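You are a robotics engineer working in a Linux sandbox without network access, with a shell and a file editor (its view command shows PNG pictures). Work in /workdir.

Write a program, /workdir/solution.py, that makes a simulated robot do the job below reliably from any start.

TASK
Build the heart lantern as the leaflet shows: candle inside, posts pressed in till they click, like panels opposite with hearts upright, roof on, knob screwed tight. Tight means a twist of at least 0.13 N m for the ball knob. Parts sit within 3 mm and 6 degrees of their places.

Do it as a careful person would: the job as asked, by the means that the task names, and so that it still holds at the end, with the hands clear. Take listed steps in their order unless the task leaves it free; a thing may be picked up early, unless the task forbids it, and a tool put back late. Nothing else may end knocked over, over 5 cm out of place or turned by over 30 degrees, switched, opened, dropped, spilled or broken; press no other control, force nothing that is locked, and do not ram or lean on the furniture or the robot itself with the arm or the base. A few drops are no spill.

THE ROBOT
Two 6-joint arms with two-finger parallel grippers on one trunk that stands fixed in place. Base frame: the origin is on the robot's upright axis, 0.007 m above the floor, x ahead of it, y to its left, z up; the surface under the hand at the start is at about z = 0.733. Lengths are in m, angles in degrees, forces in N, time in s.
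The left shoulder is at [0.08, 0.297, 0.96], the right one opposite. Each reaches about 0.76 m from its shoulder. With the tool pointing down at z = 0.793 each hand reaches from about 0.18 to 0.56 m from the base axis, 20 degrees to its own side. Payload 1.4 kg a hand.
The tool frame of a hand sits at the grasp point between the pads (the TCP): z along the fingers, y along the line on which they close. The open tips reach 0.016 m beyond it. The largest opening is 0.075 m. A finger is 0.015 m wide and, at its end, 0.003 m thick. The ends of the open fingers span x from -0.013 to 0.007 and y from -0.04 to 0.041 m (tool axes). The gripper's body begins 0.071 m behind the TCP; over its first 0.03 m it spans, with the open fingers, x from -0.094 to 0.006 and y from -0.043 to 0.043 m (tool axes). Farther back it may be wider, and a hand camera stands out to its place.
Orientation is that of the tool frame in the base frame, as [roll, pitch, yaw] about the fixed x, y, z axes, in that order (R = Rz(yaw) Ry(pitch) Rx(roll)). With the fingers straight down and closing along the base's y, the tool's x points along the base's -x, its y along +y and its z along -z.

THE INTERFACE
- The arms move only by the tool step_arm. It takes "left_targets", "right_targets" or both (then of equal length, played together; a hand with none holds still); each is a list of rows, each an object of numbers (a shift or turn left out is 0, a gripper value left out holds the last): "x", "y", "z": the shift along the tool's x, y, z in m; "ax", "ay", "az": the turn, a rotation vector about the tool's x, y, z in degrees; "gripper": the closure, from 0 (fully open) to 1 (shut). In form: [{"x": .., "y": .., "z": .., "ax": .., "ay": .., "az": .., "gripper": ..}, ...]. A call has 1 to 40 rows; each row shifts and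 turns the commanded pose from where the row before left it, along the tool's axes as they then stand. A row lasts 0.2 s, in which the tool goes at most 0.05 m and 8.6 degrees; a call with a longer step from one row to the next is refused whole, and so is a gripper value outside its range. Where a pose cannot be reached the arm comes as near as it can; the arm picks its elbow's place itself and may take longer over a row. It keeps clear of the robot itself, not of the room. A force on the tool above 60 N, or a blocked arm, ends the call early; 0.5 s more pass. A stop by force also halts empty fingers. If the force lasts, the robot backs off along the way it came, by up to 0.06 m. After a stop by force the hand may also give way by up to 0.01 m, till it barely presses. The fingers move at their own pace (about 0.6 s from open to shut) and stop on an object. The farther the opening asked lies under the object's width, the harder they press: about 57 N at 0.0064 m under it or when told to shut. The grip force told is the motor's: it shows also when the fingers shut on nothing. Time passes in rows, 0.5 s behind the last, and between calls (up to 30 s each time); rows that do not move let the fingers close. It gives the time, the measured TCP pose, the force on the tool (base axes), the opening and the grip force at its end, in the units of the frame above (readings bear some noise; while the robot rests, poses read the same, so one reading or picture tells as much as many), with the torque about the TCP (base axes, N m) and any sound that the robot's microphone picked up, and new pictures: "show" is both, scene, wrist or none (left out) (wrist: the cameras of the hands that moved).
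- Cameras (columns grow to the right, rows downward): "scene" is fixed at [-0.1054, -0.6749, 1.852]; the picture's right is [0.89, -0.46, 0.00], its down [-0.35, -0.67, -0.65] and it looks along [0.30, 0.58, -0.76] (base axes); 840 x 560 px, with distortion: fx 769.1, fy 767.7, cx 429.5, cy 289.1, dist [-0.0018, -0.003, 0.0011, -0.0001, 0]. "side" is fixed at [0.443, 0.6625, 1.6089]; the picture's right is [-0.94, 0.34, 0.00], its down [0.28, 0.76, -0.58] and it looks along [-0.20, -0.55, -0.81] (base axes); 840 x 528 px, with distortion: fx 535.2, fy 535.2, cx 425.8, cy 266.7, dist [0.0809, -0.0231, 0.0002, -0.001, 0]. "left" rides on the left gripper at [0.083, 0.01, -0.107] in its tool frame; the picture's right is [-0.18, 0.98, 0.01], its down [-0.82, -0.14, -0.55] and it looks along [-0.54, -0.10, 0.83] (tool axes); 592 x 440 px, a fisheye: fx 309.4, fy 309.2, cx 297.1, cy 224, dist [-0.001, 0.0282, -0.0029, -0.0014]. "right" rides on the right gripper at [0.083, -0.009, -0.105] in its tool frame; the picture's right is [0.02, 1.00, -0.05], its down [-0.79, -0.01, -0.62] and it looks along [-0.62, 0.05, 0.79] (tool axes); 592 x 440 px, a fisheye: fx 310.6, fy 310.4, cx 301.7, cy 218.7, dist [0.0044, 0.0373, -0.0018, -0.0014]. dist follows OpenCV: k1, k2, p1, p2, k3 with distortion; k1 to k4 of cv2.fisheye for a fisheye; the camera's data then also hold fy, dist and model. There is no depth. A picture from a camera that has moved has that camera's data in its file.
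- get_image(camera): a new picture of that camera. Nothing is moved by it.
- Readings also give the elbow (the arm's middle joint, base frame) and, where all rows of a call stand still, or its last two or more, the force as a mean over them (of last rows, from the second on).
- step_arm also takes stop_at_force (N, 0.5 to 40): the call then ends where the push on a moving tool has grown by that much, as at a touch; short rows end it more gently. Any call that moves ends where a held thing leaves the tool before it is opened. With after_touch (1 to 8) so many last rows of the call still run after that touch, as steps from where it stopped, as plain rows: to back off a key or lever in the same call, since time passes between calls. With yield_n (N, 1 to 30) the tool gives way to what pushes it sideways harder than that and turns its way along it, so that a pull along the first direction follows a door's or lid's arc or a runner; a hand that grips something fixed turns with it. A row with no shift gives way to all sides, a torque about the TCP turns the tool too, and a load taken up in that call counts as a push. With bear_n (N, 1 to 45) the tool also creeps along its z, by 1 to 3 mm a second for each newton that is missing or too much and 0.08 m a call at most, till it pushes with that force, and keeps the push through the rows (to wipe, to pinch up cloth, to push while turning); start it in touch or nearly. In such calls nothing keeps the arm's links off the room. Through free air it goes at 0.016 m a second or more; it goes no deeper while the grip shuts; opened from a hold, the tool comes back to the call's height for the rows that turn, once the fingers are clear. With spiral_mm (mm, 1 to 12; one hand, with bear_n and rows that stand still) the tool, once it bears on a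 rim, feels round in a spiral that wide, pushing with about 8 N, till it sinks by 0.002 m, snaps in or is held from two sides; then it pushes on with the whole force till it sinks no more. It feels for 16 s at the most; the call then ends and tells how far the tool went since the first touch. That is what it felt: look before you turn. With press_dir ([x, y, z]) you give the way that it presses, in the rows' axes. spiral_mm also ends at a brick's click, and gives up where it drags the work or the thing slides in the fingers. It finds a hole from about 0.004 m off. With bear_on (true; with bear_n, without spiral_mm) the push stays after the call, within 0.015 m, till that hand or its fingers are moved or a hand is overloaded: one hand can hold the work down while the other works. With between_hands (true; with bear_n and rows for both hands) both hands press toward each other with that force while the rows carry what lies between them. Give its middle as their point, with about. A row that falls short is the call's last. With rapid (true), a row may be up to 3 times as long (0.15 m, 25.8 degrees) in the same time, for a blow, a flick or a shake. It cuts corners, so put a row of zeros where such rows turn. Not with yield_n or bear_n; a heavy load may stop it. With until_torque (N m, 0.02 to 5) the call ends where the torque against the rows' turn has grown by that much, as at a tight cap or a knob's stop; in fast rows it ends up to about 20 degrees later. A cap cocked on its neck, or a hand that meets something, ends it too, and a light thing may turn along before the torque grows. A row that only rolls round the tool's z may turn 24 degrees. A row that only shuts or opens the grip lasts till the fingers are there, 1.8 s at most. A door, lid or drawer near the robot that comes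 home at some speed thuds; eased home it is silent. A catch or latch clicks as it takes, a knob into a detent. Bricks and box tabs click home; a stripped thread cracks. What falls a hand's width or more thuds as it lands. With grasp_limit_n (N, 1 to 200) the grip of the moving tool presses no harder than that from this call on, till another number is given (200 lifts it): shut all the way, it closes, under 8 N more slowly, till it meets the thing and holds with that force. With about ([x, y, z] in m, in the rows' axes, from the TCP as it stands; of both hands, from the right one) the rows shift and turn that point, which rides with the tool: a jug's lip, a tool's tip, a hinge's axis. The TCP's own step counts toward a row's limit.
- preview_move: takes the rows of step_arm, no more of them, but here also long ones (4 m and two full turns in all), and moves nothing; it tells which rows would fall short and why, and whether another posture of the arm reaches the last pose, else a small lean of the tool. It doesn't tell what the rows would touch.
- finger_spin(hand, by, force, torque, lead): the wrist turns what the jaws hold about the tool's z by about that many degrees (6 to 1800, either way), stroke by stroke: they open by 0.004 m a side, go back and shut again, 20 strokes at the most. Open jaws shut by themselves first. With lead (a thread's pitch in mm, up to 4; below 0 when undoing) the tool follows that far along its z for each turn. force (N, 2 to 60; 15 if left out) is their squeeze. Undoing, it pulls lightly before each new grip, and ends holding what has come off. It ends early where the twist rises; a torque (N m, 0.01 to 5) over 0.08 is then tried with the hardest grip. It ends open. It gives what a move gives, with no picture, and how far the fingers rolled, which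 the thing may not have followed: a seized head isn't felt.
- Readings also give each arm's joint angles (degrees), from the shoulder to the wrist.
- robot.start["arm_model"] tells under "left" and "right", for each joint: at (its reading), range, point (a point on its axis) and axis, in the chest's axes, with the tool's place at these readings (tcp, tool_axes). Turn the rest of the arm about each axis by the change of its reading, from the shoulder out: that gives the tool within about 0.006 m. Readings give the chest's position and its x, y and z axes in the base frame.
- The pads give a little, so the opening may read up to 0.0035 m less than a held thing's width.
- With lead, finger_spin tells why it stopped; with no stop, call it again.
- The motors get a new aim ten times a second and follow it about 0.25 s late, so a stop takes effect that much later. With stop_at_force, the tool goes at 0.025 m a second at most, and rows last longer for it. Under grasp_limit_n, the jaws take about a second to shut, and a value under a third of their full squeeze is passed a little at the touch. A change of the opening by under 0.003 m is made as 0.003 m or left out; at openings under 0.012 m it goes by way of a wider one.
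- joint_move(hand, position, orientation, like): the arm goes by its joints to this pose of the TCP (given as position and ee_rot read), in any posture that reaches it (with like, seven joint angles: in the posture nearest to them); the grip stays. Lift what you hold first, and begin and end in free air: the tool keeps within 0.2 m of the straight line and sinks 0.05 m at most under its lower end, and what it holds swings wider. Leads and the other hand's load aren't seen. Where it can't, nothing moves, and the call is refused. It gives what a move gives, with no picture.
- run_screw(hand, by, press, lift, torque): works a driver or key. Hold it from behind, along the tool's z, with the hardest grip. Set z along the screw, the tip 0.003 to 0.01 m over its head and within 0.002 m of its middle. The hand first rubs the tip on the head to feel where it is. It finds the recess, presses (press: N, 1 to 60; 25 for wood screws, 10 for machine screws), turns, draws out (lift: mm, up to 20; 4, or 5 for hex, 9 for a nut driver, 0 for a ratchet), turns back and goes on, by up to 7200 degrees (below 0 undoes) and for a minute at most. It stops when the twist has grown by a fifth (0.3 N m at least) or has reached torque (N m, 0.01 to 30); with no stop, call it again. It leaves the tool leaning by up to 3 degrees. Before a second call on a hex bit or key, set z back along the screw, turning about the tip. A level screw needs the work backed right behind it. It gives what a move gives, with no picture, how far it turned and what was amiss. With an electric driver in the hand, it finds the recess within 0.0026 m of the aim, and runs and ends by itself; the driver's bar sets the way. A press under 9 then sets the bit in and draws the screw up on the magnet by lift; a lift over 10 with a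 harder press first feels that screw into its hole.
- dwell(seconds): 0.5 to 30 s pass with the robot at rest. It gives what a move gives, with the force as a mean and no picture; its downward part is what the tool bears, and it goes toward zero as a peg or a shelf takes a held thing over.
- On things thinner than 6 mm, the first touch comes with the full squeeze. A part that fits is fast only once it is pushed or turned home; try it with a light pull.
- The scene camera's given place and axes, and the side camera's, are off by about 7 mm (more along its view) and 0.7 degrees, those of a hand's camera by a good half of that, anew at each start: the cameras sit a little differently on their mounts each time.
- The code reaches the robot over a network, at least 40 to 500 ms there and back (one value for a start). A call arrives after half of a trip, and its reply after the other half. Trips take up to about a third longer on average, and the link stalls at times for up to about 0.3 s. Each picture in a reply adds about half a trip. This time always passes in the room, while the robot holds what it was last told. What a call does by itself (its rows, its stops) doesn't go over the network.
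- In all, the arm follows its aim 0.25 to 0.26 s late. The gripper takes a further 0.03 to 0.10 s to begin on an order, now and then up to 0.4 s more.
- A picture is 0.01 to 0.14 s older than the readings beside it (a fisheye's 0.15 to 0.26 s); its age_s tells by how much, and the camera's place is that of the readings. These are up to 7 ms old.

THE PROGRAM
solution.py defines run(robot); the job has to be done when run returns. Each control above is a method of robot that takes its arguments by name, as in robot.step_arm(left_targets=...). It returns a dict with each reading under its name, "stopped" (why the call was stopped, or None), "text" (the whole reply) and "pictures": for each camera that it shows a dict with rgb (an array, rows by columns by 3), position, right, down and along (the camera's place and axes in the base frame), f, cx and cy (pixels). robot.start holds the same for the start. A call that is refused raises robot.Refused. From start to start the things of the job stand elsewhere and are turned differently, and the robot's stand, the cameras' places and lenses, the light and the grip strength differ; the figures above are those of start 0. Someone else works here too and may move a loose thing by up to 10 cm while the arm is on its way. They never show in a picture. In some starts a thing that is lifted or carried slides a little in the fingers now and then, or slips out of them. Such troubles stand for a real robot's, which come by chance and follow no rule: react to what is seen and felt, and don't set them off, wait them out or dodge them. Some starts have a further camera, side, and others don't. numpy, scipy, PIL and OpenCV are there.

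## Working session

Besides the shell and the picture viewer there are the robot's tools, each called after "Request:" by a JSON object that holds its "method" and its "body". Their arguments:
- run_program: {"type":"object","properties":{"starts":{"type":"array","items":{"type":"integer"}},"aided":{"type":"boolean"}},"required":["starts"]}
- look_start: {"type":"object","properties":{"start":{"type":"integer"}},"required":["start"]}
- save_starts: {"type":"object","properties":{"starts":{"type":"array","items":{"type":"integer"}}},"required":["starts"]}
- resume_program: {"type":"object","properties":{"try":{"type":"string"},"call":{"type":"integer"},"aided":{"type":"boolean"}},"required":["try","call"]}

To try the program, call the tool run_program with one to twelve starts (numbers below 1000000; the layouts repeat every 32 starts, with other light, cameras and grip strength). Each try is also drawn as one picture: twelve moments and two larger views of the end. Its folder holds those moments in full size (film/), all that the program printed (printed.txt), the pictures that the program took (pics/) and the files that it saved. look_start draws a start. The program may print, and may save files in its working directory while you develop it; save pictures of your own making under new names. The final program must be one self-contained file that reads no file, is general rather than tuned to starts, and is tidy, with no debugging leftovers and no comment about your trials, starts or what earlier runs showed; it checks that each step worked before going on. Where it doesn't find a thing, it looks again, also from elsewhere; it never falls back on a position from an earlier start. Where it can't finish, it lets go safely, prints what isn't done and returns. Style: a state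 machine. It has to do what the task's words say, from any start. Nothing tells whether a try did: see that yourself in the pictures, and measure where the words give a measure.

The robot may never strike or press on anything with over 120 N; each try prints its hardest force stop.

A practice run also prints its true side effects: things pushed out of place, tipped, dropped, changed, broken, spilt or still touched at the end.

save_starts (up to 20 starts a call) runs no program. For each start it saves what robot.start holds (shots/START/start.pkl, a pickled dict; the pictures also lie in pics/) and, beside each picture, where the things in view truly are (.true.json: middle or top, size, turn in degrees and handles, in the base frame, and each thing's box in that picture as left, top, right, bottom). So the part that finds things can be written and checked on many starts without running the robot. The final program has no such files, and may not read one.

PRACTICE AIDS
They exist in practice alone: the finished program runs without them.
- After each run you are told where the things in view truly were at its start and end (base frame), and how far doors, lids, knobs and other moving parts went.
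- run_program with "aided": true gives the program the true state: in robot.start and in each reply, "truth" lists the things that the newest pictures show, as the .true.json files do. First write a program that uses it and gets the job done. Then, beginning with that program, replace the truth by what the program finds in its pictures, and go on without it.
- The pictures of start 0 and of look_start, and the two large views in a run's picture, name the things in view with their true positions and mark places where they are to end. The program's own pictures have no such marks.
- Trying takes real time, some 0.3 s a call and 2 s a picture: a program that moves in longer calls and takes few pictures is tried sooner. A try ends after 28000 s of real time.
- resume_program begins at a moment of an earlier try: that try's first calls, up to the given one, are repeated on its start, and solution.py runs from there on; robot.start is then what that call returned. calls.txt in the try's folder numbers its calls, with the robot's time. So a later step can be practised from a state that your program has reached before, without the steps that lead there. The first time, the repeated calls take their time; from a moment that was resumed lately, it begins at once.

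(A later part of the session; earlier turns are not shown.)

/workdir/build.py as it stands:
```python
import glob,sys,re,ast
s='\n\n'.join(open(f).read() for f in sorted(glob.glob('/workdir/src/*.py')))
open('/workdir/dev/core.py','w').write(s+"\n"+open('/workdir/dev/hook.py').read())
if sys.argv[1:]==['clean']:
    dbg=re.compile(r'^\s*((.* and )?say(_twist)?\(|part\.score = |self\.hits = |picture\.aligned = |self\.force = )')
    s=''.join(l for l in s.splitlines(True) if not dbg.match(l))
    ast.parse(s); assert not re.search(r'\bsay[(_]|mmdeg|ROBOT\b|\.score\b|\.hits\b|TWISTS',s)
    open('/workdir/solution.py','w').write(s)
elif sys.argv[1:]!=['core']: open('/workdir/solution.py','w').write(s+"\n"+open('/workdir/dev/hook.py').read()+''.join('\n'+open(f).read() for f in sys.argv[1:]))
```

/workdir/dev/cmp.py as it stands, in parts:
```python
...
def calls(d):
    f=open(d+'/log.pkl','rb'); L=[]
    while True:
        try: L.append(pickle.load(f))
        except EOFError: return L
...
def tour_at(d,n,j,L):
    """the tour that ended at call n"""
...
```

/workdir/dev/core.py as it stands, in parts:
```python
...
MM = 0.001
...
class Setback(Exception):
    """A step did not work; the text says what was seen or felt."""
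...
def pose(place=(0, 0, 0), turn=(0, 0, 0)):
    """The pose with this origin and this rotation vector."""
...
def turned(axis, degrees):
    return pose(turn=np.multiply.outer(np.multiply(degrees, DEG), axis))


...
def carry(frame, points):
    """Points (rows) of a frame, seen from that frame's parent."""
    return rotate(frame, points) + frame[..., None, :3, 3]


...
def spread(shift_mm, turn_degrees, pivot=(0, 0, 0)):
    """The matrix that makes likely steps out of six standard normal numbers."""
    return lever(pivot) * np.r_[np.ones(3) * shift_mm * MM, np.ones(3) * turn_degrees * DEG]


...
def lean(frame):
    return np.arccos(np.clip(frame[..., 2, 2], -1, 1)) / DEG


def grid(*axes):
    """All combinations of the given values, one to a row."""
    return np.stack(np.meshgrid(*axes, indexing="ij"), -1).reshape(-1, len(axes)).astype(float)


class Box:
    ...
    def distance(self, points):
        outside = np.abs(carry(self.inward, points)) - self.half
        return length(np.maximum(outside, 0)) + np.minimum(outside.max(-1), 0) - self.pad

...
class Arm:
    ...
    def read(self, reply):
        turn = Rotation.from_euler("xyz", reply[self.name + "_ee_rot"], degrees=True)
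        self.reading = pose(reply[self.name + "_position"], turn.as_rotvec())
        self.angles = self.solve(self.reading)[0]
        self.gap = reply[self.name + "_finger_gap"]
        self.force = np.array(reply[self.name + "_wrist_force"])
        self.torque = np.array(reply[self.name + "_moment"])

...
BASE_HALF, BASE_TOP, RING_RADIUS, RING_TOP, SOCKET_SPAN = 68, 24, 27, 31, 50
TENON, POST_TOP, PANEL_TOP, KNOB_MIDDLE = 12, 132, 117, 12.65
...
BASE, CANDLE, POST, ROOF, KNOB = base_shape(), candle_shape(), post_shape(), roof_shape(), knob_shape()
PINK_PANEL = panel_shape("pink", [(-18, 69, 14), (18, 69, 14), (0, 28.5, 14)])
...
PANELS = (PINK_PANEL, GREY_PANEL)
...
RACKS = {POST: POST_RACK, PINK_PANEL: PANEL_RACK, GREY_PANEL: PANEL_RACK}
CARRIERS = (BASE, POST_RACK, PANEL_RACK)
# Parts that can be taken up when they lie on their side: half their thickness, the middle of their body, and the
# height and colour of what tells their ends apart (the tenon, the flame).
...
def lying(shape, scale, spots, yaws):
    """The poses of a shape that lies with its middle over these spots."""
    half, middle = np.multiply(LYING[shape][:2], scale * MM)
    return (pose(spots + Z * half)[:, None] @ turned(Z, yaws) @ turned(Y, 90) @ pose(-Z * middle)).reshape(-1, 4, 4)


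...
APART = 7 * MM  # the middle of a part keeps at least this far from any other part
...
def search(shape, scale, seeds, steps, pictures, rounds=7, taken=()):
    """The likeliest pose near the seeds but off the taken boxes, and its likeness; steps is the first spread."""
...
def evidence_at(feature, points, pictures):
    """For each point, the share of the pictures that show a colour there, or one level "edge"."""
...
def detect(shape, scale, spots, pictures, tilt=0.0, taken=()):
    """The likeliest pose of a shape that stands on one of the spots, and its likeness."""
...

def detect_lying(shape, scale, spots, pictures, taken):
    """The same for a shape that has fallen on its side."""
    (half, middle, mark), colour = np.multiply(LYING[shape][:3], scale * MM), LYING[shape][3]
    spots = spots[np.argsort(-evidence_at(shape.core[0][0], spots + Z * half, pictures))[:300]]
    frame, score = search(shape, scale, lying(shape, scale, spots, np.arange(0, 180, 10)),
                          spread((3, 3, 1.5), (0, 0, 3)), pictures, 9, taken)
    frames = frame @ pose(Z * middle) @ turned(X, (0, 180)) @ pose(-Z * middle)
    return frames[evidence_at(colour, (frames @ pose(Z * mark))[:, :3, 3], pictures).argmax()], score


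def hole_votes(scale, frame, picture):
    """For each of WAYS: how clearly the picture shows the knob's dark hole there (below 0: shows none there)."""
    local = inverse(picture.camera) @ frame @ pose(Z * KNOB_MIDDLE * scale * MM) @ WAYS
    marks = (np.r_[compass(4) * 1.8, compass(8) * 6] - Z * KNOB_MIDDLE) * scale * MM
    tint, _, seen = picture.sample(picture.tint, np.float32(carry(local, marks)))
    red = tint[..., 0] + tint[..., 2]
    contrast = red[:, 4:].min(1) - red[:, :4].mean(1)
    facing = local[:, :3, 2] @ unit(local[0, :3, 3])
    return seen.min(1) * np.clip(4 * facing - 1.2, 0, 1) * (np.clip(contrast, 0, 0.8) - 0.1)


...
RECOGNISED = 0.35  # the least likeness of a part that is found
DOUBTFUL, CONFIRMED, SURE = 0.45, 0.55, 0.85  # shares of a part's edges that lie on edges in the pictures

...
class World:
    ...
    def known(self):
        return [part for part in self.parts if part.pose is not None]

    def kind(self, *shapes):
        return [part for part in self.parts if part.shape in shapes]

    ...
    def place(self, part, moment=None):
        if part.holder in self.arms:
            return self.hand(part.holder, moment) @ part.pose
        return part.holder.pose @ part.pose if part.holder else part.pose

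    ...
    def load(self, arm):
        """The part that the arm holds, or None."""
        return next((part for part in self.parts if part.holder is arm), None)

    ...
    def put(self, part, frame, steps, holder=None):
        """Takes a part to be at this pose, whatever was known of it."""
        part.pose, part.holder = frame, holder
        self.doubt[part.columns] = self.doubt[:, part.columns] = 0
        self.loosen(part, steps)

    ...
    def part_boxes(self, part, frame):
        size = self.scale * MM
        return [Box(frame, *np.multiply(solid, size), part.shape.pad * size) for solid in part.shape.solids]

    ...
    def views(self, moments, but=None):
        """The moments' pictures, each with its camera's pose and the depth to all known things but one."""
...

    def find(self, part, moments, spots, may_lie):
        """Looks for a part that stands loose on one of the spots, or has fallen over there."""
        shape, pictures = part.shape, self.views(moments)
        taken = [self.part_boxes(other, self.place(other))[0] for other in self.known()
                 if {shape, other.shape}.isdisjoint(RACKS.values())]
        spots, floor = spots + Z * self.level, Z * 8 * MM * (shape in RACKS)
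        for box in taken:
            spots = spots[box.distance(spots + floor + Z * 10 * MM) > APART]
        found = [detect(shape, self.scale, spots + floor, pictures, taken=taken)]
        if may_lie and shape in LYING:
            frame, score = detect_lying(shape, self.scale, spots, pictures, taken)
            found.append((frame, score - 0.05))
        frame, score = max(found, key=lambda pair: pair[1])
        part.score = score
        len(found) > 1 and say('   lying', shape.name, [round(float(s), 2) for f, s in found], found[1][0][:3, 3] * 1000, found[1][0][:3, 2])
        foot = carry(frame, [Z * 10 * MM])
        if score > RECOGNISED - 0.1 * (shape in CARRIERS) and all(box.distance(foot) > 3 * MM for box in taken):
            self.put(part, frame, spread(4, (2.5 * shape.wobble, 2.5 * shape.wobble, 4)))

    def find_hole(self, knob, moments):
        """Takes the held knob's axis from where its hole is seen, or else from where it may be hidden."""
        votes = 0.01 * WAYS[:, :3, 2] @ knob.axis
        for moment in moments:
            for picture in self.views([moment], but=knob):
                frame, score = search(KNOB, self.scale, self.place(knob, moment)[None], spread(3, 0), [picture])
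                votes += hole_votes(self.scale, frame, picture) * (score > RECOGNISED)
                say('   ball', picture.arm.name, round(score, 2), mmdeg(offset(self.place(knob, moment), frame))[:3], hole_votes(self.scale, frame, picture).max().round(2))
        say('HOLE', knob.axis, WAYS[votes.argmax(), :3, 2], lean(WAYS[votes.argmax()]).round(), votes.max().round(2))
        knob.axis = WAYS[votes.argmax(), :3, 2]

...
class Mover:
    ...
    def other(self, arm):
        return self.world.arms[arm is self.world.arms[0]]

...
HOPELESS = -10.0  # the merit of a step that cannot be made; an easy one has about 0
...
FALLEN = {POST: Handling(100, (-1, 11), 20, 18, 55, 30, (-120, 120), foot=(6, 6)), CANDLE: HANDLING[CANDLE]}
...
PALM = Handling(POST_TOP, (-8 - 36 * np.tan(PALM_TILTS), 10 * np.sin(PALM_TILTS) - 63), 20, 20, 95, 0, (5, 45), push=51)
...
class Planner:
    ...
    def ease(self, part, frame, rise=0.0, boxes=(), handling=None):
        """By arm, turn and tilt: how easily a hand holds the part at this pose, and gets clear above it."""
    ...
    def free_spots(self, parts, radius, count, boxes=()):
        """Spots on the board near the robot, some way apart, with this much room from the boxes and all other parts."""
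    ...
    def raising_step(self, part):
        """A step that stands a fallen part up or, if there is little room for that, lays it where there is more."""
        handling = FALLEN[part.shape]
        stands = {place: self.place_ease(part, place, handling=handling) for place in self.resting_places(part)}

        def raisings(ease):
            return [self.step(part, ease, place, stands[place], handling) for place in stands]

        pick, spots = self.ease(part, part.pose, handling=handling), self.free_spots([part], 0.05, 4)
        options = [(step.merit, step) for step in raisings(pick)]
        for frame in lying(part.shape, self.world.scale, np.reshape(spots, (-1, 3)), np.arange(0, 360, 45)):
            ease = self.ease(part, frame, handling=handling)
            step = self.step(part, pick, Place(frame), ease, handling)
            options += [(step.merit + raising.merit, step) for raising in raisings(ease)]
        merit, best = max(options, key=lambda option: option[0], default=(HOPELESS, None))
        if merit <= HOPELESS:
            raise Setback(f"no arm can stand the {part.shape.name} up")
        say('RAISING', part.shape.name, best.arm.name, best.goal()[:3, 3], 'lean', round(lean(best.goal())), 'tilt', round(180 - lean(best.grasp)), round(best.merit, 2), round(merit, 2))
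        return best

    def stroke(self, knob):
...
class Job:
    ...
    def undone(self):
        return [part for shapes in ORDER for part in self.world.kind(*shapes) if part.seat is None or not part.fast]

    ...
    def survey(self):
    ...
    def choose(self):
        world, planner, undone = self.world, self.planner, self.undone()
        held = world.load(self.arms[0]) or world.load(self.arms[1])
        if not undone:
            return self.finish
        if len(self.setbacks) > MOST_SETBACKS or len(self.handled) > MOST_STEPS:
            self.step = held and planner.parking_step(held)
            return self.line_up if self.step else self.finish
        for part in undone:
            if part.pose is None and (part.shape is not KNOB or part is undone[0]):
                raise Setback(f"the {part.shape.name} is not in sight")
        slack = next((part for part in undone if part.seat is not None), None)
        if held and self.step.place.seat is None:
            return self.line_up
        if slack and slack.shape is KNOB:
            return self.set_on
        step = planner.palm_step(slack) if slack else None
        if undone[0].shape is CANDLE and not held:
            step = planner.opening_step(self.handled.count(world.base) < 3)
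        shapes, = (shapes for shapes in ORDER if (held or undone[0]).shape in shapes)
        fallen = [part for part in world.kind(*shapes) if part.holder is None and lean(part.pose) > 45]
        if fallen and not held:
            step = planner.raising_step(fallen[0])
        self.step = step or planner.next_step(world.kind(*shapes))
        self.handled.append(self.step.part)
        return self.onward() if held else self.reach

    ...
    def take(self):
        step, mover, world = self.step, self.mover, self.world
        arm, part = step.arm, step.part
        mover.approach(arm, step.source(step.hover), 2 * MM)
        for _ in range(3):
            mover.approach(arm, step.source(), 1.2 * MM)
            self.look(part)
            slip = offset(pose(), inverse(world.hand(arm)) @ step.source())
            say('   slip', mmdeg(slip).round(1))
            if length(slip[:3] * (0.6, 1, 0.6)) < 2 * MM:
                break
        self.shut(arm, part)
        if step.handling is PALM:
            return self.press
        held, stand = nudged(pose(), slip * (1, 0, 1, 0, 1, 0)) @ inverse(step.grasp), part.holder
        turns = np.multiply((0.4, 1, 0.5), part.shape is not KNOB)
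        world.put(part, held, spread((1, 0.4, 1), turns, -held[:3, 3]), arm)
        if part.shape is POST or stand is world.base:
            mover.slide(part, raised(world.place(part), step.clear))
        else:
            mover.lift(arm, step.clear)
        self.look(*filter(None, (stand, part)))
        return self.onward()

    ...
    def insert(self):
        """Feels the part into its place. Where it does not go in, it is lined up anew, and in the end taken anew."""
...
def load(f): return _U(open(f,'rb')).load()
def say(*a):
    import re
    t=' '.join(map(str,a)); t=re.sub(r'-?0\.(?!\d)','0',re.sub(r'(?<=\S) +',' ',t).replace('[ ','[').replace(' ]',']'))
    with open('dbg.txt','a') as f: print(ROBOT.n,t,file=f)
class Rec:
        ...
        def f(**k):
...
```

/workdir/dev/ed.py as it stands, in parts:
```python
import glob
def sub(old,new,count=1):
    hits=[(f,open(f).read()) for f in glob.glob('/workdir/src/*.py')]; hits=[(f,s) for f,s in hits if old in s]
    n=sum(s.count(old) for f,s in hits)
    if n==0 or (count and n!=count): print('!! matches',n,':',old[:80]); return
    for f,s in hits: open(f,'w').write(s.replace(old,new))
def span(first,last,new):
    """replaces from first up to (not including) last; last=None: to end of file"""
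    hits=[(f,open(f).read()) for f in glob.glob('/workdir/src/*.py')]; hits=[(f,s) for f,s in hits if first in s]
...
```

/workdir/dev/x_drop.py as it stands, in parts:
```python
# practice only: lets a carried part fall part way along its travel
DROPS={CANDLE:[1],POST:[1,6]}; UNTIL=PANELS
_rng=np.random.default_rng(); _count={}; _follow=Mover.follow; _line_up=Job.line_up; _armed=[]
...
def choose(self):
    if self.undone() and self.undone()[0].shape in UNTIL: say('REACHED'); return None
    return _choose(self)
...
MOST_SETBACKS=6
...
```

```bash
cd /workdir && export OMP_NUM_THREADS=1 OPENBLAS_NUM_THREADS=1 && cat > /tmp/e.py <<'E'
from ed import *
span("# Parts that can be taken up when",None,'''# Parts that can be taken up after a fall: half their thickness, the middle of their body, and the height and
# colour of the mark that tells their ends apart (the tenon, the flame).
FALLS = {POST: (10, (TENON + POST_TOP) / 2, TENON / 2, "pine"), CANDLE: (22, 28, 68, "flame")}


def fallen(shape, scale, middles, yaws, leans=(90,)):
    """The poses of a leaning shape that has its middle at one of these points."""
    turns = (turned(Z, yaws)[:, None] @ turned(Y, leans)).reshape(-1, 4, 4)
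    return (pose(middles)[:, None] @ turns @ pose(-Z * FALLS[shape][1] * scale * MM)).reshape(-1, 4, 4)
''')
span("def detect_lying(","def hole_votes(",'''def detect_fallen(shape, scale, spots, pictures, taken):
    """The same for a shape that has fallen and may lie on its side, or partly on another part."""
    (half, middle, mark), colour = np.multiply(FALLS[shape][:3], scale * MM), FALLS[shape][3]
    middles = np.concatenate([spots + Z * (half + height * MM) for height in (0, 10, 20)])
    middles = middles[np.argsort(-evidence_at(shape.core[0][0], middles, pictures))[:450:3]]
    seeds = fallen(shape, scale, middles, np.arange(0, 180, 12), (0, 70, 80, 90, 100, 110))
    frame, score = search(shape, scale, seeds, spread(3, 3), pictures, 9, taken)
    ends = frame @ pose(Z * middle) @ turned(X, (0, 180))
    marked, beyond = (evidence_at(colour, carry(ends, [Z * (mark - middle) * k])[:, 0], pictures) for k in (1, 1.35))
    return ends[np.argmax(marked - beyond / 2)] @ pose(-Z * middle), score


''')
span("    def find(self, part, moments, spots, may_lie):","    def find_hole(",'''    def find(self, part, moments, spots, may_have_fallen):
        """Looks for a part that stands loose on one of the spots, or has fallen there or on the base."""
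        shape, pictures = part.shape, self.views(moments)
        taken = [self.part_boxes(other, self.place(other))[0] for other in self.known()
                 if {shape, other.shape}.isdisjoint(RACKS.values())]
        spots, floor = spots + Z * self.level, Z * 8 * MM * (shape in RACKS)
        for box in taken:
            spots = spots[box.distance(spots + floor + Z * 10 * MM) > APART]
        found = [detect(shape, self.scale, spots + floor, pictures, taken=taken)]
        if may_have_fallen and shape in FALLS:
            top = grid(*[np.arange(-BASE_HALF, BASE_HALF, 8)] * 2, (BASE_TOP,)) * self.scale * MM
            for ground in (spots, carry(self.place(self.base), top)):
                frame, score = detect_fallen(shape, self.scale, ground, pictures, taken)
                found.append((frame, score - 0.05))
        frame, score = max(found, key=lambda pair: pair[1])
        part.score = score
        len(found) > 1 and say('   lying', shape.name, [round(float(s), 2) for f, s in found], (frame @ pose(Z * self.scale * (.066 if shape is POST else .041)))[:3, 3].round(3) * 1000, round(lean(frame)))
        foot = carry(frame, [Z * 10 * MM])
        if score > RECOGNISED - 0.1 * (shape in CARRIERS) and all(box.distance(foot) > 3 * MM for box in taken):
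            self.put(part, frame, spread(4, (2.5 * shape.wobble, 2.5 * shape.wobble, 4)))

''')
sub("may_lie","may_have_fallen",0)
sub('''        pick, spots = self.ease(part, part.pose, handling=handling), self.free_spots([part], 0.05, 4)
''','''        pick = self.ease(part, part.pose, handling=handling)
        middles = np.reshape(self.free_spots([part], 0.05, 4), (-1, 3)) + Z * FALLS[part.shape][0] * scale * MM
''')
sub("        handling = FALLEN[part.shape]\n","        handling, scale = FALLEN[part.shape], self.world.scale\n")
sub("lying(part.shape, self.world.scale, np.reshape(spots, (-1, 3)), np.arange(0, 360, 45))","fallen(part.shape, scale, middles, np.arange(0, 360, 45))")
sub('''        fallen = [part for part in world.kind(*shapes) if part.holder is None and lean(part.pose) > 45]
        if fallen and not held:
            step = planner.raising_step(fallen[0])
''','''        lying = [part for part in world.kind(*shapes) if part.holder is None and lean(part.pose) > 45]
        if lying and not held and not slack:
            step = planner.raising_step(lying[0])
''')
sub('''        if merit <= HOPELESS:
            raise Setback(f"no arm can stand the {part.shape.name} up")
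        say('RAISING\'''','''        best and say('RAISING\'''')
sub('''round(best.merit, 2), round(merit, 2))
        return best
''','''round(best.merit, 2), round(merit, 2))
        return best if merit > HOPELESS else None
''')
sub("lays it where there is more.","lays it elsewhere; or None.")
E
PYTHONPATH=dev python3 /tmp/e.py; python3 build.py core; cat > dev/t61.py <<'E'
import sys,time; sys.path.insert(0,'/workdir/dev')
from cmp import *
C=[('043_start3012',168,CANDLE),('043_start3013',133,CANDLE),('043_start3013',281,POST),('043_start3014',133,CANDLE),('043_start3014',320,POST),('043_start3014',376,POST),('043_start3016',131,CANDLE),('043_start3017',205,CANDLE),('043_start3017',390,POST),('043_start3017',446,POST),('040_start2046',201,POST)]
for d,n,sh in C[int(sys.argv[1])::2]:
    d='runs/'+d; L=calls(d); j=load([f for f in sorted(glob.glob(d+'/st/*_survey.pkl')) if int(f.split('/')[-1][:3])<n-20][-1]); w=j.world
    ms=tour_at(d,n,j,L); j.tour=lambda:ms; out=[]; core.say=lambda *a:out.append(a)
    for a in j.arms: a.read(L[n][2])
    t=time.time(); j.survey(); t=time.time()-t
    try: j.choose()
    except Setback as e: out.append(('PLAN',e))
    T={(x['name'],tuple(x['centre']),x.get('tilt',0)) for c in L[n-50:n] for x in c[2].get('truth') or () if x['name'].endswith(sh.name) and (sh is CANDLE or x.get('tilt',0)>8)}
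    print(d[-4:],n,round(t),[x[1:] for x in T][:1],[((p.pose@pose(Z*w.scale*(.066 if sh is POST else .041)))[:3,3].round(3)*1000,round(lean(p.pose))) for p in w.kind(sh) if p.holder is None and p.pose is not None])
    for a in out:
        if a[0] in('   lying','RAISING','PLAN'): print('    ',*a)
E
(python3 dev/t61.py 0 > /tmp/a.txt 2>&1 &  python3 dev/t61.py 1 > /tmp/b.txt 2>&1; wait); cat /tmp/a.txt /tmp/b.txt
```

```text
3012 168 15 [((0.313, 0.107, 0.821), 0)] [(array([315., 109., 824.]), 0)]
        lying candle [0.17, 0.23, 0.73] [314. 109. 825.] 1
     PLAN knob left seat None tilt 15 -0.0
3013 281 12 [((0.495, 0.22, 0.771), 104)] [(array([486., 225., 773.]), 104)]
        lying post [0.3, 0.49, 0.31] [482. 224. 775.] 105
     RAISING post left [0.22 0.05 0.77] lean 90 tilt 105 -3.44 -5.12
3014 320 12 [((0.569, -0.189, 0.764), 68)] [(array([ 490., -198.,  758.]), 99)]
        lying post [0.3, 0.37, 0.34] [ 491. -197.  759.] 99
     RAISING post right [ 0.51 -0.28  0.76] lean 0 tilt 15 -10.0 -10.0
     PLAN post right seat 1 tilt 15 -0.0
3016 131 15 [((0.379, 0.113, 0.822), 18)] [(array([377., 114., 826.]), 17)]
        lying candle [0.21, 0.21, 0.6] [379. 114. 825.] 15
     PLAN candle left seat 0 tilt 15 -0.0
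3017 390 12 [((0.546, -0.064, 0.767), 78)] [(array([549., -66., 771.]), 78)]
        lying post [0.3, 0.57, 0.35] [548. -66. 771.] 78
     RAISING post right [ 0.52 -0.27  0.76] lean 0 tilt 15 -10.0 -10.0
     PLAN post right seat 0 tilt 15 -0.0
2046 201 12 [] [(array([517.,  82., 759.]), 90)]
        lying post [0.31, 0.62, 0.33] [519.  83. 757.] 91
     RAISING post left [ 0.39 -0.2   0.76] lean 90 tilt 80 -2.99 -4.66
3013 133 15 [((0.351, -0.016, 0.777), 90)] [(array([345., -12., 779.]), 92)]
        lying candle [0.35, 0.58, 0.05] [345. -12. 779.] 93
     RAISING candle left [ 0.32 -0.04  0.76] lean 0 tilt 55 -0.82 -0.82
3014 133 15 [((0.516, 0.207, 0.766), 90)] [(array([511., 210., 769.]), 86)]
        lying candle [0.33, 0.57, 0.04] [511. 210. 772.] 85
     RAISING candle left [ 0.35 -0.1   0.77] lean 90 tilt 105 -1.72 -2.3
3014 376 18 [((0.569, -0.189, 0.764), 68)] [(array([ 562., -188.,  767.]), 68)]
        lying post [0.33, 0.35, 0.36] [280. 104. 776.] 69
        lying post [0.32, 0.5, 0.37] [ 561. -189.  765.] 66
     RAISING post right [ 0.51 -0.28  0.76] lean 0 tilt 15 -10.0 -10.0
     PLAN post right seat 1 tilt 15 -0.0
3017 205 15 [((0.566, 0.159, 0.768), 90)] [(array([572., 156., 772.]), 88)]
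        lying candle [0.39, 0.48, 0.04] [571. 154. 776.] 87
     RAISING candle left [0.57 0.08 0.77] lean 90 tilt 100 -1.97 -3.2
3017 446 12 [((0.546, -0.064, 0.767), 78)] [(array([548., -69., 763.]), 91)]
        lying post [0.32, 0.44, 0.32] [545. -72. 763.] 92
     RAISING post right [ 0.52 -0.27  0.76] lean 0 tilt 15 -10.0 -10.0
     PLAN post right seat 0 tilt 15 -0.0
```

```bash
cd /workdir && export OMP_NUM_THREADS=1 OPENBLAS_NUM_THREADS=1 && cat > /tmp/e.py <<'E'
from ed import *
sub('''    frame, score = search(shape, scale, seeds, spread(3, 3), pictures, 9, taken)
''','''    seeds = [search(shape, scale, seeds[k::6], spread(3, 3), pictures, 4, taken)[0] for k in range(6)]
    frame, score = search(shape, scale, np.array(seeds), spread(2, 3), pictures, 8, taken)
''')
sub('''    seeds = fallen(shape, scale, middles, np.arange(0, 180, 12), (0, 70, 80, 90, 100, 110))
    seeds = [search(shape, scale, seeds[k::6], spread(3, 3), pictures, 4, taken)[0] for k in range(6)]
''','''    seeds = [search(shape, scale, fallen(shape, scale, middles, np.arange(0, 180, 12), leaning), spread(3, 3),
                    pictures, 4, taken)[0] for leaning in (0, 70, 80, 90, 100, 110)]
''')
span("def fallen(shape",None,'''def fallen(shape, scale, middles, yaws, leaning=90):
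    """The poses of a leaning shape that has its middle at one of these points."""
    frames = pose(middles)[:, None] @ turned(Z, yaws) @ turned(Y, leaning) @ pose(-Z * FALLS[shape][1] * scale * MM)
    return frames.reshape(-1, 4, 4)
''')
sub("found.append((frame, score - 0.05))","found.append((frame, score - FALL_DOUBT))")
sub("DOUBTFUL, CONFIRMED, SURE =","FALL_DOUBT = 0.08  # how much more of it a fallen part needs, which has many more poses to match by chance\nDOUBTFUL, CONFIRMED, SURE =")
sub('''        if step.handling is PALM:
            part.fast |=''','''        if step.handling is PALM and part.seat is not None:
            part.fast |=''')
E
PYTHONPATH=dev python3 /tmp/e.py; python3 build.py core; (python3 dev/t61.py 0 > /tmp/a.txt 2>&1 &  python3 dev/t61.py 1 > /tmp/b.txt 2>&1; wait); cat /tmp/a.txt /tmp/b.txt | grep -v "PLAN\|RAISING"
```

```text
3012 168 18 [((0.313, 0.107, 0.821), 0)] [(array([315., 109., 824.]), 0)]
        lying candle [0.17, 0.19, 0.7] [314. 109. 824.] 2
3013 281 14 [((0.495, 0.22, 0.771), 104)] [(array([486., 226., 773.]), 104)]
        lying post [0.31, 0.47, 0.28] [482. 224. 775.] 105
3014 320 24 [((0.569, -0.189, 0.764), 68)] []
        lying post [0.33, 0.34, 0.3] [ 492. -202.  756.] 98
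        lying post [0.3, 0.31, 0.33] [331.  48. 778.] 97
3016 131 18 [((0.379, 0.113, 0.822), 18)] [(array([378., 114., 826.]), 18)]
        lying candle [0.2, 0.26, 0.6] [377. 114. 827.] 18
3017 390 14 [((0.546, -0.064, 0.767), 78)] [(array([549., -66., 771.]), 78)]
        lying post [0.3, 0.54, 0.32] [548. -66. 771.] 77
2046 201 14 [] [(array([517.,  82., 759.]), 90)]
        lying post [0.33, 0.58, 0.32] [519.  83. 757.] 91
3013 133 18 [((0.351, -0.016, 0.777), 90)] [(array([345., -12., 779.]), 92)]
        lying candle [0.35, 0.55, 0.03] [345. -12. 779.] 94
3014 133 18 [((0.516, 0.207, 0.766), 90)] [(array([511., 210., 769.]), 86)]
        lying candle [0.35, 0.54, 0.03] [512. 210. 771.] 85
3014 376 14 [((0.569, -0.189, 0.764), 68)] [(array([ 562., -188.,  767.]), 68)]
        lying post [0.34, 0.47, 0.32] [ 560. -189.  765.] 66
3017 205 18 [((0.566, 0.159, 0.768), 90)] [(array([572., 156., 772.]), 88)]
        lying candle [0.37, 0.46, 0.02] [571. 154. 775.] 87
3017 446 14 [((0.546, -0.064, 0.767), 78)] [(array([549., -66., 771.]), 78)]
        lying post [0.32, 0.54, 0.34] [547. -66. 772.] 78
```

```bash
cd /workdir && python3 - <<'E'
s=open('dev/x_drop.py').read()
s=s.replace("DROPS={CANDLE:[1],POST:[1,6]}; UNTIL=PANELS","""_s=int(os.getcwd().split('start')[-1])
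DROPS,UNTIL=({CANDLE:[1],POST:[1,6]},PANELS) if _s<=3021 else ({ROOF:[1],KNOB:[1]},()) if _s<=3024 else ({PINK_PANEL:[2]},(ROOF,))""")
s=s.replace("if self.undone() and self.undone()[0].shape in UNTIL:","if len(self.setbacks)>MOST_SETBACKS or self.undone() and self.undone()[0].shape in UNTIL:")
open('dev/x_drop.py','w').write(s)
E
python3 build.py dev/x_drop.py
```

```text
(no output)
```

Request:
{"method": "run_program", "body": {"starts": [3018,3019,3020,3021,3022,3023,3024,3025,3026], "aided": true}}

```text
start 3018: the program ran to its end; ended at 2072 s after 1006 calls; force stops 0; side effects: none; picture: runs/044_start3018/film.png
truly, at the start (base frame, m): lantern base middle [0.44, 0.276, 0.754], turned 152.0 degrees; flameless candle middle [0.302, 0.093, 0.778], turned 121.0 degrees; lantern panel middle [0.367, 0.485, 0.802], turned -59.0 degrees; lantern panel middle [0.417, 0.534, 0.802], turned -53.0 degrees; lantern panel middle [0.294, 0.441, 0.802], turned 127.0 degrees; lantern panel middle [0.335, 0.472, 0.802], turned 127.0 degrees; lantern roof middle [0.436, -0.106, 0.773], turned -114.0 degrees; lantern post middle [0.498, 0.054, 0.809], turned 125.0 degrees; lantern post middle [0.535, 0.012, 0.809], turned 44.0 degrees; lantern post middle [0.572, -0.03, 0.809], turned -133.0 degrees; lantern post middle [0.609, -0.072, 0.809], turned -55.0 degrees; ball knob middle [0.426, 0.121, 0.752], turned 75.0 degrees; lantern project board middle [0.398, 0.225, 0.735], turned -77.0 degrees; panel rack middle [0.355, 0.488, 0.752], turned -143.0 degrees; pink t-shirt middle [0.628, -0.6, 0.759], its own corners (two of the hem, then the upper outer ends) [[0.562, -0.596, 0.732], [0.609, -0.675, 0.732], [0.645, -0.695, 0.732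], [0.567, -0.529, 0.732]], the middle of its top edge [0.73, -0.599, 0.733], 20% lying open
truly, at the end (base frame, m): lantern base middle [0.502, 0.208, 0.754], turned 113.0 degrees; flameless candle middle [0.502, 0.208, 0.8], turned 57.0 degrees; lantern panel middle [0.367, 0.484, 0.802], turned -59.0 degrees; lantern panel middle [0.417, 0.534, 0.802], turned -53.0 degrees; lantern panel middle [0.294, 0.441, 0.802], turned 127.0 degrees; lantern panel middle [0.335, 0.472, 0.802], turned 127.0 degrees; lantern roof middle [0.436, -0.106, 0.773], turned -114.0 degrees; lantern post middle [0.527, 0.269, 0.812], turned -157.0 degrees; lantern post middle [0.441, 0.233, 0.812], turned 113.0 degrees; lantern post middle [0.563, 0.183, 0.812], turned -68.0 degrees; lantern post middle [0.477, 0.147, 0.812], turned -66.0 degrees; ball knob middle [0.319, 0.014, 0.752], turned 72.0 degrees; panel rack middle [0.355, 0.488, 0.752], turned -143.0 degrees; lantern project board middle [0.398, 0.225, 0.735], turned -77.0 degrees
Setback injected drop
Setback the candle is not where it was
Setback the candle is not where it was
Setback the candle is not where it was
Setback injected drop
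Setback injected drop

start 3019: the program ran to its end; ended at 1127 s after 546 calls; force stops 0; side effects: none; picture: runs/044_start3019/film.png
truly, at the start (base frame, m): lantern base middle [0.277, -0.05, 0.755], turned -75.0 degrees; flameless candle middle [0.497, 0.136, 0.78], turned -100.0 degrees; lantern panel middle [0.371, 0.131, 0.806], turned -19.0 degrees; lantern panel middle [0.388, 0.183, 0.806], turned -19.0 degrees; lantern panel middle [0.423, 0.287, 0.806], turned -19.0 degrees; lantern panel middle [0.397, 0.214, 0.806], turned -16.0 degrees; lantern roof middle [0.356, -0.349, 0.775], turned -59.0 degrees; lantern post middle [0.518, -0.377, 0.814], turned -64.0 degrees; lantern post middle [0.498, -0.321, 0.814], turned 26.0 degrees; lantern post middle [0.478, -0.264, 0.814], turned -70.0 degrees; lantern post middle [0.457, -0.208, 0.814], turned -76.0 degrees; ball knob middle [0.477, -0.049, 0.753], turned -119.0 degrees; panel rack middle [0.397, 0.209, 0.753], turned 71.0 degrees; post rack middle [0.488, -0.292, 0.75], turned 110.0 degrees; lantern project board middle [0.381, -0.046, 0.735], turned -85.0 degrees
truly, at the end (base frame, m): lantern base middle [0.308, -0.027, 0.755], turned 0.0 degrees; flameless candle middle [0.308, -0.028, 0.804], turned 59.0 degrees; lantern panel middle [0.371, 0.131, 0.806], turned -19.0 degrees; lantern panel middle [0.388, 0.183, 0.806], turned -19.0 degrees; lantern panel middle [0.423, 0.287, 0.806], turned -19.0 degrees; lantern panel middle [0.397, 0.214, 0.806], turned -16.0 degrees; lantern roof middle [0.356, -0.349, 0.775], turned -59.0 degrees; lantern post middle [0.358, 0.023, 0.817], turned -90.0 degrees; lantern post middle [0.358, -0.077, 0.817],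 turned 0.0 degrees; lantern post middle [0.258, -0.078, 0.817], turned -90.0 degrees; lantern post middle [0.258, 0.022, 0.817], turned -179.0 degrees; ball knob middle [0.477, -0.049, 0.753], turned -119.0 degrees; panel rack middle [0.397, 0.209, 0.753], turned 71.0 degrees; post rack middle [0.486, -0.293, 0.75], turned 110.0 degrees
Setback injected drop
Setback injected drop
Setback injected drop

start 3020: the program ran to its end; ended at 1257 s after 647 calls; force stops 0; side effects: none; picture: runs/044_start3020/film.png
truly, at the start (base frame, m): lantern base middle [0.426, 0.112, 0.767], turned 176.0 degrees; flameless candle middle [0.29, 0.17, 0.794], turned -101.0 degrees; lantern panel middle [0.424, 0.385, 0.821], turned -133.0 degrees; lantern panel middle [0.494, 0.315, 0.821], turned 46.0 degrees; lantern panel middle [0.519, 0.29, 0.821], turned -134.0 degrees; lantern panel middle [0.431, 0.358, 0.821], turned 45.0 degrees; lantern roof middle [0.423, -0.195, 0.789], turned 85.0 degrees; lantern post middle [0.587, -0.264, 0.83], turned -91.0 degrees; lantern post middle [0.584, -0.201, 0.83], turned 176.0 degrees; lantern post middle [0.581, -0.137, 0.83], turned -81.0 degrees; lantern post middle [0.578, -0.074, 0.83], turned -171.0 degrees; ball knob middle [0.4, -0.076, 0.765], turned -12.0 degrees; lantern project board middle [0.451, 0.068, 0.746], turned -87.0 degrees; panel rack middle [0.473, 0.335, 0.765], turned 136.0 degrees
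truly, at the end (base frame, m): lantern base middle [0.366, 0.051, 0.767], turned 180.0 degrees; flameless candle middle [0.367, 0.05, 0.819], turned -175.0 degrees; lantern panel middle [0.424, 0.385, 0.821], turned -133.0 degrees; lantern panel middle [0.494, 0.315, 0.821], turned 46.0 degrees; lantern panel middle [0.519, 0.29, 0.821], turned -134.0 degrees; lantern panel middle [0.431, 0.358, 0.821], turned 45.0 degrees; lantern roof middle [0.423, -0.195, 0.789], turned 85.0 degrees; lantern post middle [0.419, 0.103, 0.833], turned 90.0 degrees; lantern post middle [0.314, 0.104, 0.833], turned -91.0 degrees; lantern post middle [0.313, -0.002, 0.833], turned -91.0 degrees; lantern post middle [0.419, -0.003, 0.833], turned 179.0 degrees; ball knob middle [0.4, -0.076, 0.765], turned -12.0 degrees; panel rack middle [0.473, 0.335, 0.765], turned 136.0 degrees
Setback injected drop
Setback injected drop
Setback injected drop
Setback the left arm finds no free way

start 3021: the program ran to its end; ended at 1381 s after 727 calls; force stops 0; side effects: none; picture: runs/044_start3021/film.png
truly, at the start (base frame, m): lantern base middle [0.314, 0.035, 0.756], turned 116.0 degrees; flameless candle middle [0.55, 0.204, 0.781], turned -131.0 degrees; lantern panel middle [0.453, 0.424, 0.807], turned 156.0 degrees; lantern panel middle [0.408, 0.325, 0.807], turned -24.0 degrees; lantern panel middle [0.419, 0.356, 0.807], turned -17.0 degrees; lantern panel middle [0.386, 0.275, 0.807], turned -24.0 degrees; lantern roof middle [0.404, -0.17, 0.776], turned -44.0 degrees; lantern post middle [0.573, -0.212, 0.815], turned -72.0 degrees; lantern post middle [0.555, -0.155, 0.815], turned -72.0 degrees; lantern post middle [0.537, -0.098, 0.815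], turned -66.0 degrees; lantern post middle [0.519, -0.042, 0.815], turned -76.0 degrees; ball knob middle [0.301, 0.242, 0.754], turned 63.0 degrees; lantern project board middle [0.42, 0.124, 0.736], turned -86.0 degrees; panel rack middle [0.419, 0.349, 0.755], turned 66.0 degrees; post rack middle [0.546, -0.127, 0.751], turned 108.0 degrees; pink t-shirt middle [0.525, -0.689, 0.76], its own corners (two of the hem, then the upper outer ends) [[0.461, -0.677, 0.733], [0.497, -0.761, 0.733], [0.529, -0.786, 0.733], [0.475, -0.611, 0.733]], the middle of its top edge [0.627, -0.702, 0.734], 20% lying open
truly, at the end (base frame, m): lantern base middle [0.314, 0.034, 0.756], turned 116.0 degrees; flameless candle middle [0.314, 0.034, 0.805], turned -98.0 degrees; lantern panel middle [0.453, 0.424, 0.807], turned 156.0 degrees; lantern panel middle [0.408, 0.325, 0.807], turned -24.0 degrees; lantern panel middle [0.419, 0.356, 0.807], turned -17.0 degrees; lantern panel middle [0.386, 0.275, 0.807], turned -24.0 degrees; lantern roof middle [0.404, -0.17, 0.776], turned -44.0 degrees; lantern post middle [0.292, -0.032, 0.818], turned -63.0 degrees; lantern post middle [0.381, 0.012, 0.818], turned -64.0 degrees; lantern post middle [0.248, 0.057, 0.818], turned -64.0 degrees; lantern post middle [0.337, 0.101, 0.818], turned -64.0 degrees; ball knob middle [0.301, 0.242, 0.754], turned 63.0 degrees; panel rack middle [0.419, 0.349, 0.755], turned 66.0 degrees; lantern project board middle [0.42, 0.124, 0.736], turned -86.0 degrees
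Setback injected drop
Setback injected drop
Setback injected drop

start 3022: the program ran to its end; ended at 2502 s after 1315 calls; force stops 0; side effects: none; picture: runs/044_start3022/film.png
truly, at the start (base frame, m): lantern base middle [0.432, -0.072, 0.756], turned -168.0 degrees; flameless candle middle [0.357, 0.172, 0.781], turned 111.0 degrees; lantern panel middle [0.531, 0.201, 0.806], turned 58.0 degrees; lantern panel middle [0.471, 0.244, 0.806], turned 56.0 degrees; lantern panel middle [0.405, 0.275, 0.806], turned 57.0 degrees; lantern panel middle [0.425, 0.266, 0.806], turned 58.0 degrees; lantern roof middle [0.335, -0.307, 0.776], turned 167.0 degrees; lantern post middle [0.53, -0.318, 0.815], turned -98.0 degrees; lantern post middle [0.538, -0.259, 0.815], turned 166.0 degrees; lantern post middle [0.547, -0.2, 0.815], turned -98.0 degrees; lantern post middle [0.555, -0.141, 0.815], turned 166.0 degrees; ball knob middle [0.522, -0.389, 0.754], turned -6.0 degrees; panel rack middle [0.462, 0.245, 0.754], turned 148.0 degrees; post rack middle [0.543, -0.23, 0.751], turned 82.0 degrees; lantern project board middle [0.437, -0.008, 0.736], turned -90.0 degrees
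truly, at the end (base frame, m): lantern base middle [0.431, -0.073, 0.756], turned -169.0 degrees; flameless candle middle [0.432, -0.073, 0.805], turned -8.0 degrees; lantern panel middle [0.48, -0.063, 0.822], turned -79.0 degrees; lantern panel middle [0.44, -0.122, 0.822], turned 11.0 degrees; lantern panel middle [0.421, -0.024, 0.822], turned 11.0 degrees; lantern panel middle [0.383, -0.082, 0.822], turned -79.0 degrees; lantern roof middle [0.431, -0.073, 0.909], turned 100.0 degrees; lantern post middle [0.373, -0.034, 0.818], turned -79.0 degrees; lantern post middle [0.392, -0.131, 0.818], turned 101.0 degrees; lantern post middle [0.489, -0.112, 0.818], turned -79.0 degrees; lantern post middle [0.471, -0.015, 0.818], turned -169.0 degrees; ball knob middle [0.431, -0.073, 0.949], turned -75.0 degrees; panel rack middle [0.462, 0.245, 0.754], turned 148.0 degrees; post rack middle [0.546, -0.232, 0.751], turned 84.0 degrees
Setback injected drop
Setback the fingers did not close on the knob
Setback injected drop
Setback the knob is not in sight

start 3023: the program ran to its end; ended at 2068 s after 1192 calls; force stops 0; side effects: none; picture: runs/044_start3023/film.png
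truly, at the start (base frame, m): lantern base middle [0.305, 0.092, 0.774], turned -107.0 degrees; flameless candle middle [0.238, 0.276, 0.799], turned 165.0 degrees; lantern panel middle [0.367, 0.218, 0.825], turned 10.0 degrees; lantern panel middle [0.358, 0.272, 0.825], turned 10.0 degrees; lantern panel middle [0.339, 0.381, 0.825], turned 10.0 degrees; lantern panel middle [0.348, 0.327, 0.825], turned 10.0 degrees; lantern roof middle [0.366, -0.232, 0.794], turned -62.0 degrees; lantern post middle [0.581, -0.234, 0.833], turned -173.0 degrees; lantern post middle [0.57, -0.175, 0.833], turned 107.0 degrees; lantern post middle [0.559, -0.116, 0.833], turned -79.0 degrees; lantern post middle [0.548, -0.057, 0.833], turned 7.0 degrees; ball knob middle [0.449, 0.068, 0.772], turned -90.0 degrees; panel rack middle [0.353, 0.3, 0.772], turned 100.0 degrees; lantern project board middle [0.39, 0.052, 0.754], turned -76.0 degrees; post rack middle [0.564, -0.145, 0.769], turned 101.0 degrees; lantern leaflet middle [0.728, 0.025, 0.878], turned -85.0 degrees
truly, at the end (base frame, m): lantern base middle [0.306, 0.093, 0.774], turned -108.0 degrees; flameless candle middle [0.306, 0.093, 0.823], turned -43.0 degrees; lantern panel middle [0.29, 0.046, 0.841], turned -18.0 degrees; lantern panel middle [0.353, 0.078, 0.841], turned -108.0 degrees; lantern panel middle [0.258, 0.109, 0.841], turned -107.0 degrees; lantern panel middle [0.32, 0.141, 0.841], turned -17.0 degrees; lantern roof middle [0.307, 0.094, 0.928], turned -18.0 degrees; lantern post middle [0.243, 0.061, 0.836], turned 162.0 degrees; lantern post middle [0.338, 0.03, 0.836], turned 72.0 degrees; lantern post middle [0.369, 0.126, 0.836], turned -18.0 degrees; lantern post middle [0.273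, 0.156, 0.836], turned 72.0 degrees; ball knob middle [0.307, 0.094, 0.968], turned 170.0 degrees; panel rack middle [0.353, 0.3, 0.772], turned 100.0 degrees
Setback injected drop
Setback injected drop
Setback the right arm was stopped: stopped in row 14 (right hand): the held thing left the tool; the commanded pose is now the measured one

start 3024: the program ran to its end; ended at 1767 s after 909 calls; force stops 0; side effects: none; picture: runs/044_start3024/film.png
truly, at the start (base frame, m): lantern base middle [0.445, 0.034, 0.773], turned -156.0 degrees; flameless candle middle [0.301, -0.034, 0.798], turned 109.0 degrees; lantern panel middle [0.361, 0.24, 0.823], turned -86.0 degrees; lantern panel middle [0.446, 0.242, 0.823], turned 97.0 degrees; lantern panel middle [0.521, 0.25, 0.823], turned -86.0 degrees; lantern panel middle [0.414, 0.243, 0.823], turned 94.0 degrees; lantern roof middle [0.422, -0.311, 0.793], turned -46.0 degrees; lantern post middle [0.616, -0.332, 0.831], turned -75.0 degrees; lantern post middle [0.608, -0.274, 0.831], turned 7.0 degrees; lantern post middle [0.599, -0.216, 0.831], turned -178.0 degrees; lantern post middle [0.59, -0.158, 0.831], turned 8.0 degrees; ball knob middle [0.558, 0.036, 0.771], turned -99.0 degrees; lantern project board middle [0.439, -0.002, 0.754], turned -80.0 degrees; post rack middle [0.603, -0.245, 0.768], turned 99.0 degrees; panel rack middle [0.441, 0.245, 0.772], turned -176.0 degrees
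truly, at the end (base frame, m): lantern base middle [0.415, 0.065, 0.773], turned -180.0 degrees; flameless candle middle [0.415, 0.066, 0.821], turned 110.0 degrees; lantern panel middle [0.366, 0.066, 0.838], turned -90.0 degrees; lantern panel middle [0.415, 0.114, 0.838], turned 180.0 degrees; lantern panel middle [0.414, 0.017, 0.838], turned 0.0 degrees; lantern panel middle [0.464, 0.066, 0.838], turned 90.0 degrees; lantern roof middle [0.414, 0.064, 0.924], turned 0.0 degrees; lantern post middle [0.464, 0.114, 0.834], turned 0.0 degrees; lantern post middle [0.464, 0.016, 0.834], turned -1.0 degrees; lantern post middle [0.366, 0.016, 0.834], turned -179.0 degrees; lantern post middle [0.366, 0.114, 0.834], turned 90.0 degrees; ball knob middle [0.558, 0.036, 0.771], turned -99.0 degrees; panel rack middle [0.441, 0.245, 0.772], turned -176.0 degrees
Setback injected drop
Setback no arm can bring the candle to its place
Setback no arm can bring the candle to its place
Setback no arm can bring the candle to its place
Setback no arm can bring the candle to its place
Setback no arm can bring the candle to its place
Setback no arm can bring the candle to its place

start 3025: the program ran to its end; ended at 1079 s after 558 calls; force stops 0; side effects: none; picture: runs/044_start3025/film.png
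truly, at the start (base frame, m): lantern base middle [0.509, -0.046, 0.755], turned -51.0 degrees; flameless candle middle [0.314, 0.16, 0.779], turned 111.0 degrees; lantern panel middle [0.541, 0.224, 0.804], turned 113.0 degrees; lantern panel middle [0.471, 0.201, 0.804], turned 119.0 degrees; lantern panel middle [0.394, 0.161, 0.804], turned 113.0 degrees; lantern panel middle [0.443, 0.182, 0.804], turned 113.0 degrees; lantern roof middle [0.412, -0.387, 0.775], turned -158.0 degrees; lantern post middle [0.558, -0.354, 0.812], turned 10.0 degrees; lantern post middle [0.554, -0.296, 0.812], turned 0.0 degrees; lantern post middle [0.551, -0.238, 0.812], turned 90.0 degrees; lantern post middle [0.547, -0.181, 0.812], turned -86.0 degrees; ball knob middle [0.376, -0.111, 0.753], turned 4.0 degrees; post rack middle [0.553, -0.267, 0.75], turned 94.0 degrees; lantern project board middle [0.447, -0.039, 0.735], turned -88.0 degrees; panel rack middle [0.468, 0.192, 0.753], turned -157.0 degrees
truly, at the end (base frame, m): lantern base middle [0.419, 0.001, 0.755], turned -90.0 degrees; flameless candle middle [0.419, 0.001, 0.803], turned -121.0 degrees; lantern panel middle [0.468, 0.001, 0.82], turned 90.0 degrees; lantern panel middle [0.418, 0.05, 0.82], turned -180.0 degrees; lantern panel middle [0.419, -0.047, 0.82], turned -180.0 degrees; lantern panel middle [0.371, 0.001, 0.82], turned 90.0 degrees; lantern roof middle [0.412, -0.387, 0.775], turned -158.0 degrees; lantern post middle [0.468, -0.047, 0.815], turned -1.0 degrees; lantern post middle [0.371, -0.048, 0.815], turned 0.0 degrees; lantern post middle [0.37, 0.049, 0.815], turned -180.0 degrees; lantern post middle [0.467, 0.049, 0.815], turned -90.0 degrees; ball knob middle [0.376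, -0.111, 0.753], turned 4.0 degrees; panel rack middle [0.465, 0.191, 0.753], turned -157.0 degrees; post rack middle [0.551, -0.267, 0.75], turned 94.0 degrees
Setback injected drop

start 3026: the program ran to its end; ended at 1497 s after 791 calls; force stops 0; side effects: none; picture: runs/044_start3026/film.png
truly, at the start (base frame, m): lantern base middle [0.301, -0.198, 0.757], turned 96.0 degrees; flameless candle middle [0.535, 0.034, 0.781], turned 132.0 degrees; lantern panel middle [0.414, 0.145, 0.805], turned -166.0 degrees; lantern panel middle [0.427, 0.095, 0.805], turned -166.0 degrees; lantern panel middle [0.452, -0.005, 0.805], turned -166.0 degrees; lantern panel middle [0.428, 0.069, 0.805], turned -162.0 degrees; lantern roof middle [0.283, -0.373, 0.777], turned 169.0 degrees; lantern post middle [0.439, -0.471, 0.813], turned -100.0 degrees; lantern post middle [0.449, -0.415, 0.813], turned 77.0 degrees; lantern post middle [0.459, -0.36, 0.813], turned -100.0 degrees; lantern post middle [0.469, -0.305, 0.813], turned 176.0 degrees; ball knob middle [0.526, -0.182, 0.756], turned -53.0 degrees; post rack middle [0.454, -0.388, 0.753], turned 80.0 degrees; lantern project board middle [0.379, -0.15, 0.739], turned -99.0 degrees; panel rack middle [0.433, 0.07, 0.756], turned -76.0 degrees
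truly, at the end (base frame, m): lantern base middle [0.301, -0.198, 0.757], turned 97.0 degrees; flameless candle middle [0.3, -0.199, 0.804], turned 94.0 degrees; lantern panel middle [0.414, 0.145, 0.805], turned -166.0 degrees; lantern panel middle [0.427, 0.095, 0.805], turned -166.0 degrees; lantern panel middle [0.487, -0.159, 0.76], turned -91.0 degrees; lantern panel middle [0.347, -0.193, 0.82], turned -84.0 degrees; lantern roof middle [0.283, -0.373, 0.777], turned 169.0 degrees; lantern post middle [0.259, -0.25, 0.816], turned -83.0 degrees; lantern post middle [0.352, -0.239, 0.816], turned 97.0 degrees; lantern post middle [0.249, -0.157, 0.816], turned -84.0 degrees; lantern post middle [0.342, -0.146, 0.816], turned -174.0 degrees; ball knob middle [0.526, -0.182, 0.756], turned -53.0 degrees; post rack middle [0.453, -0.388, 0.753], turned 80.0 degrees; lantern project board middle [0.379, -0.15, 0.739], turned -99.0 degrees
Setback injected drop
Setback the pink panel is not in sight
Setback the pink panel is not in sight
Setback the pink panel is not in sight
Setback the pink panel is not in sight
Setback the pink panel is not in sight
Setback the pink panel is not in sight
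```

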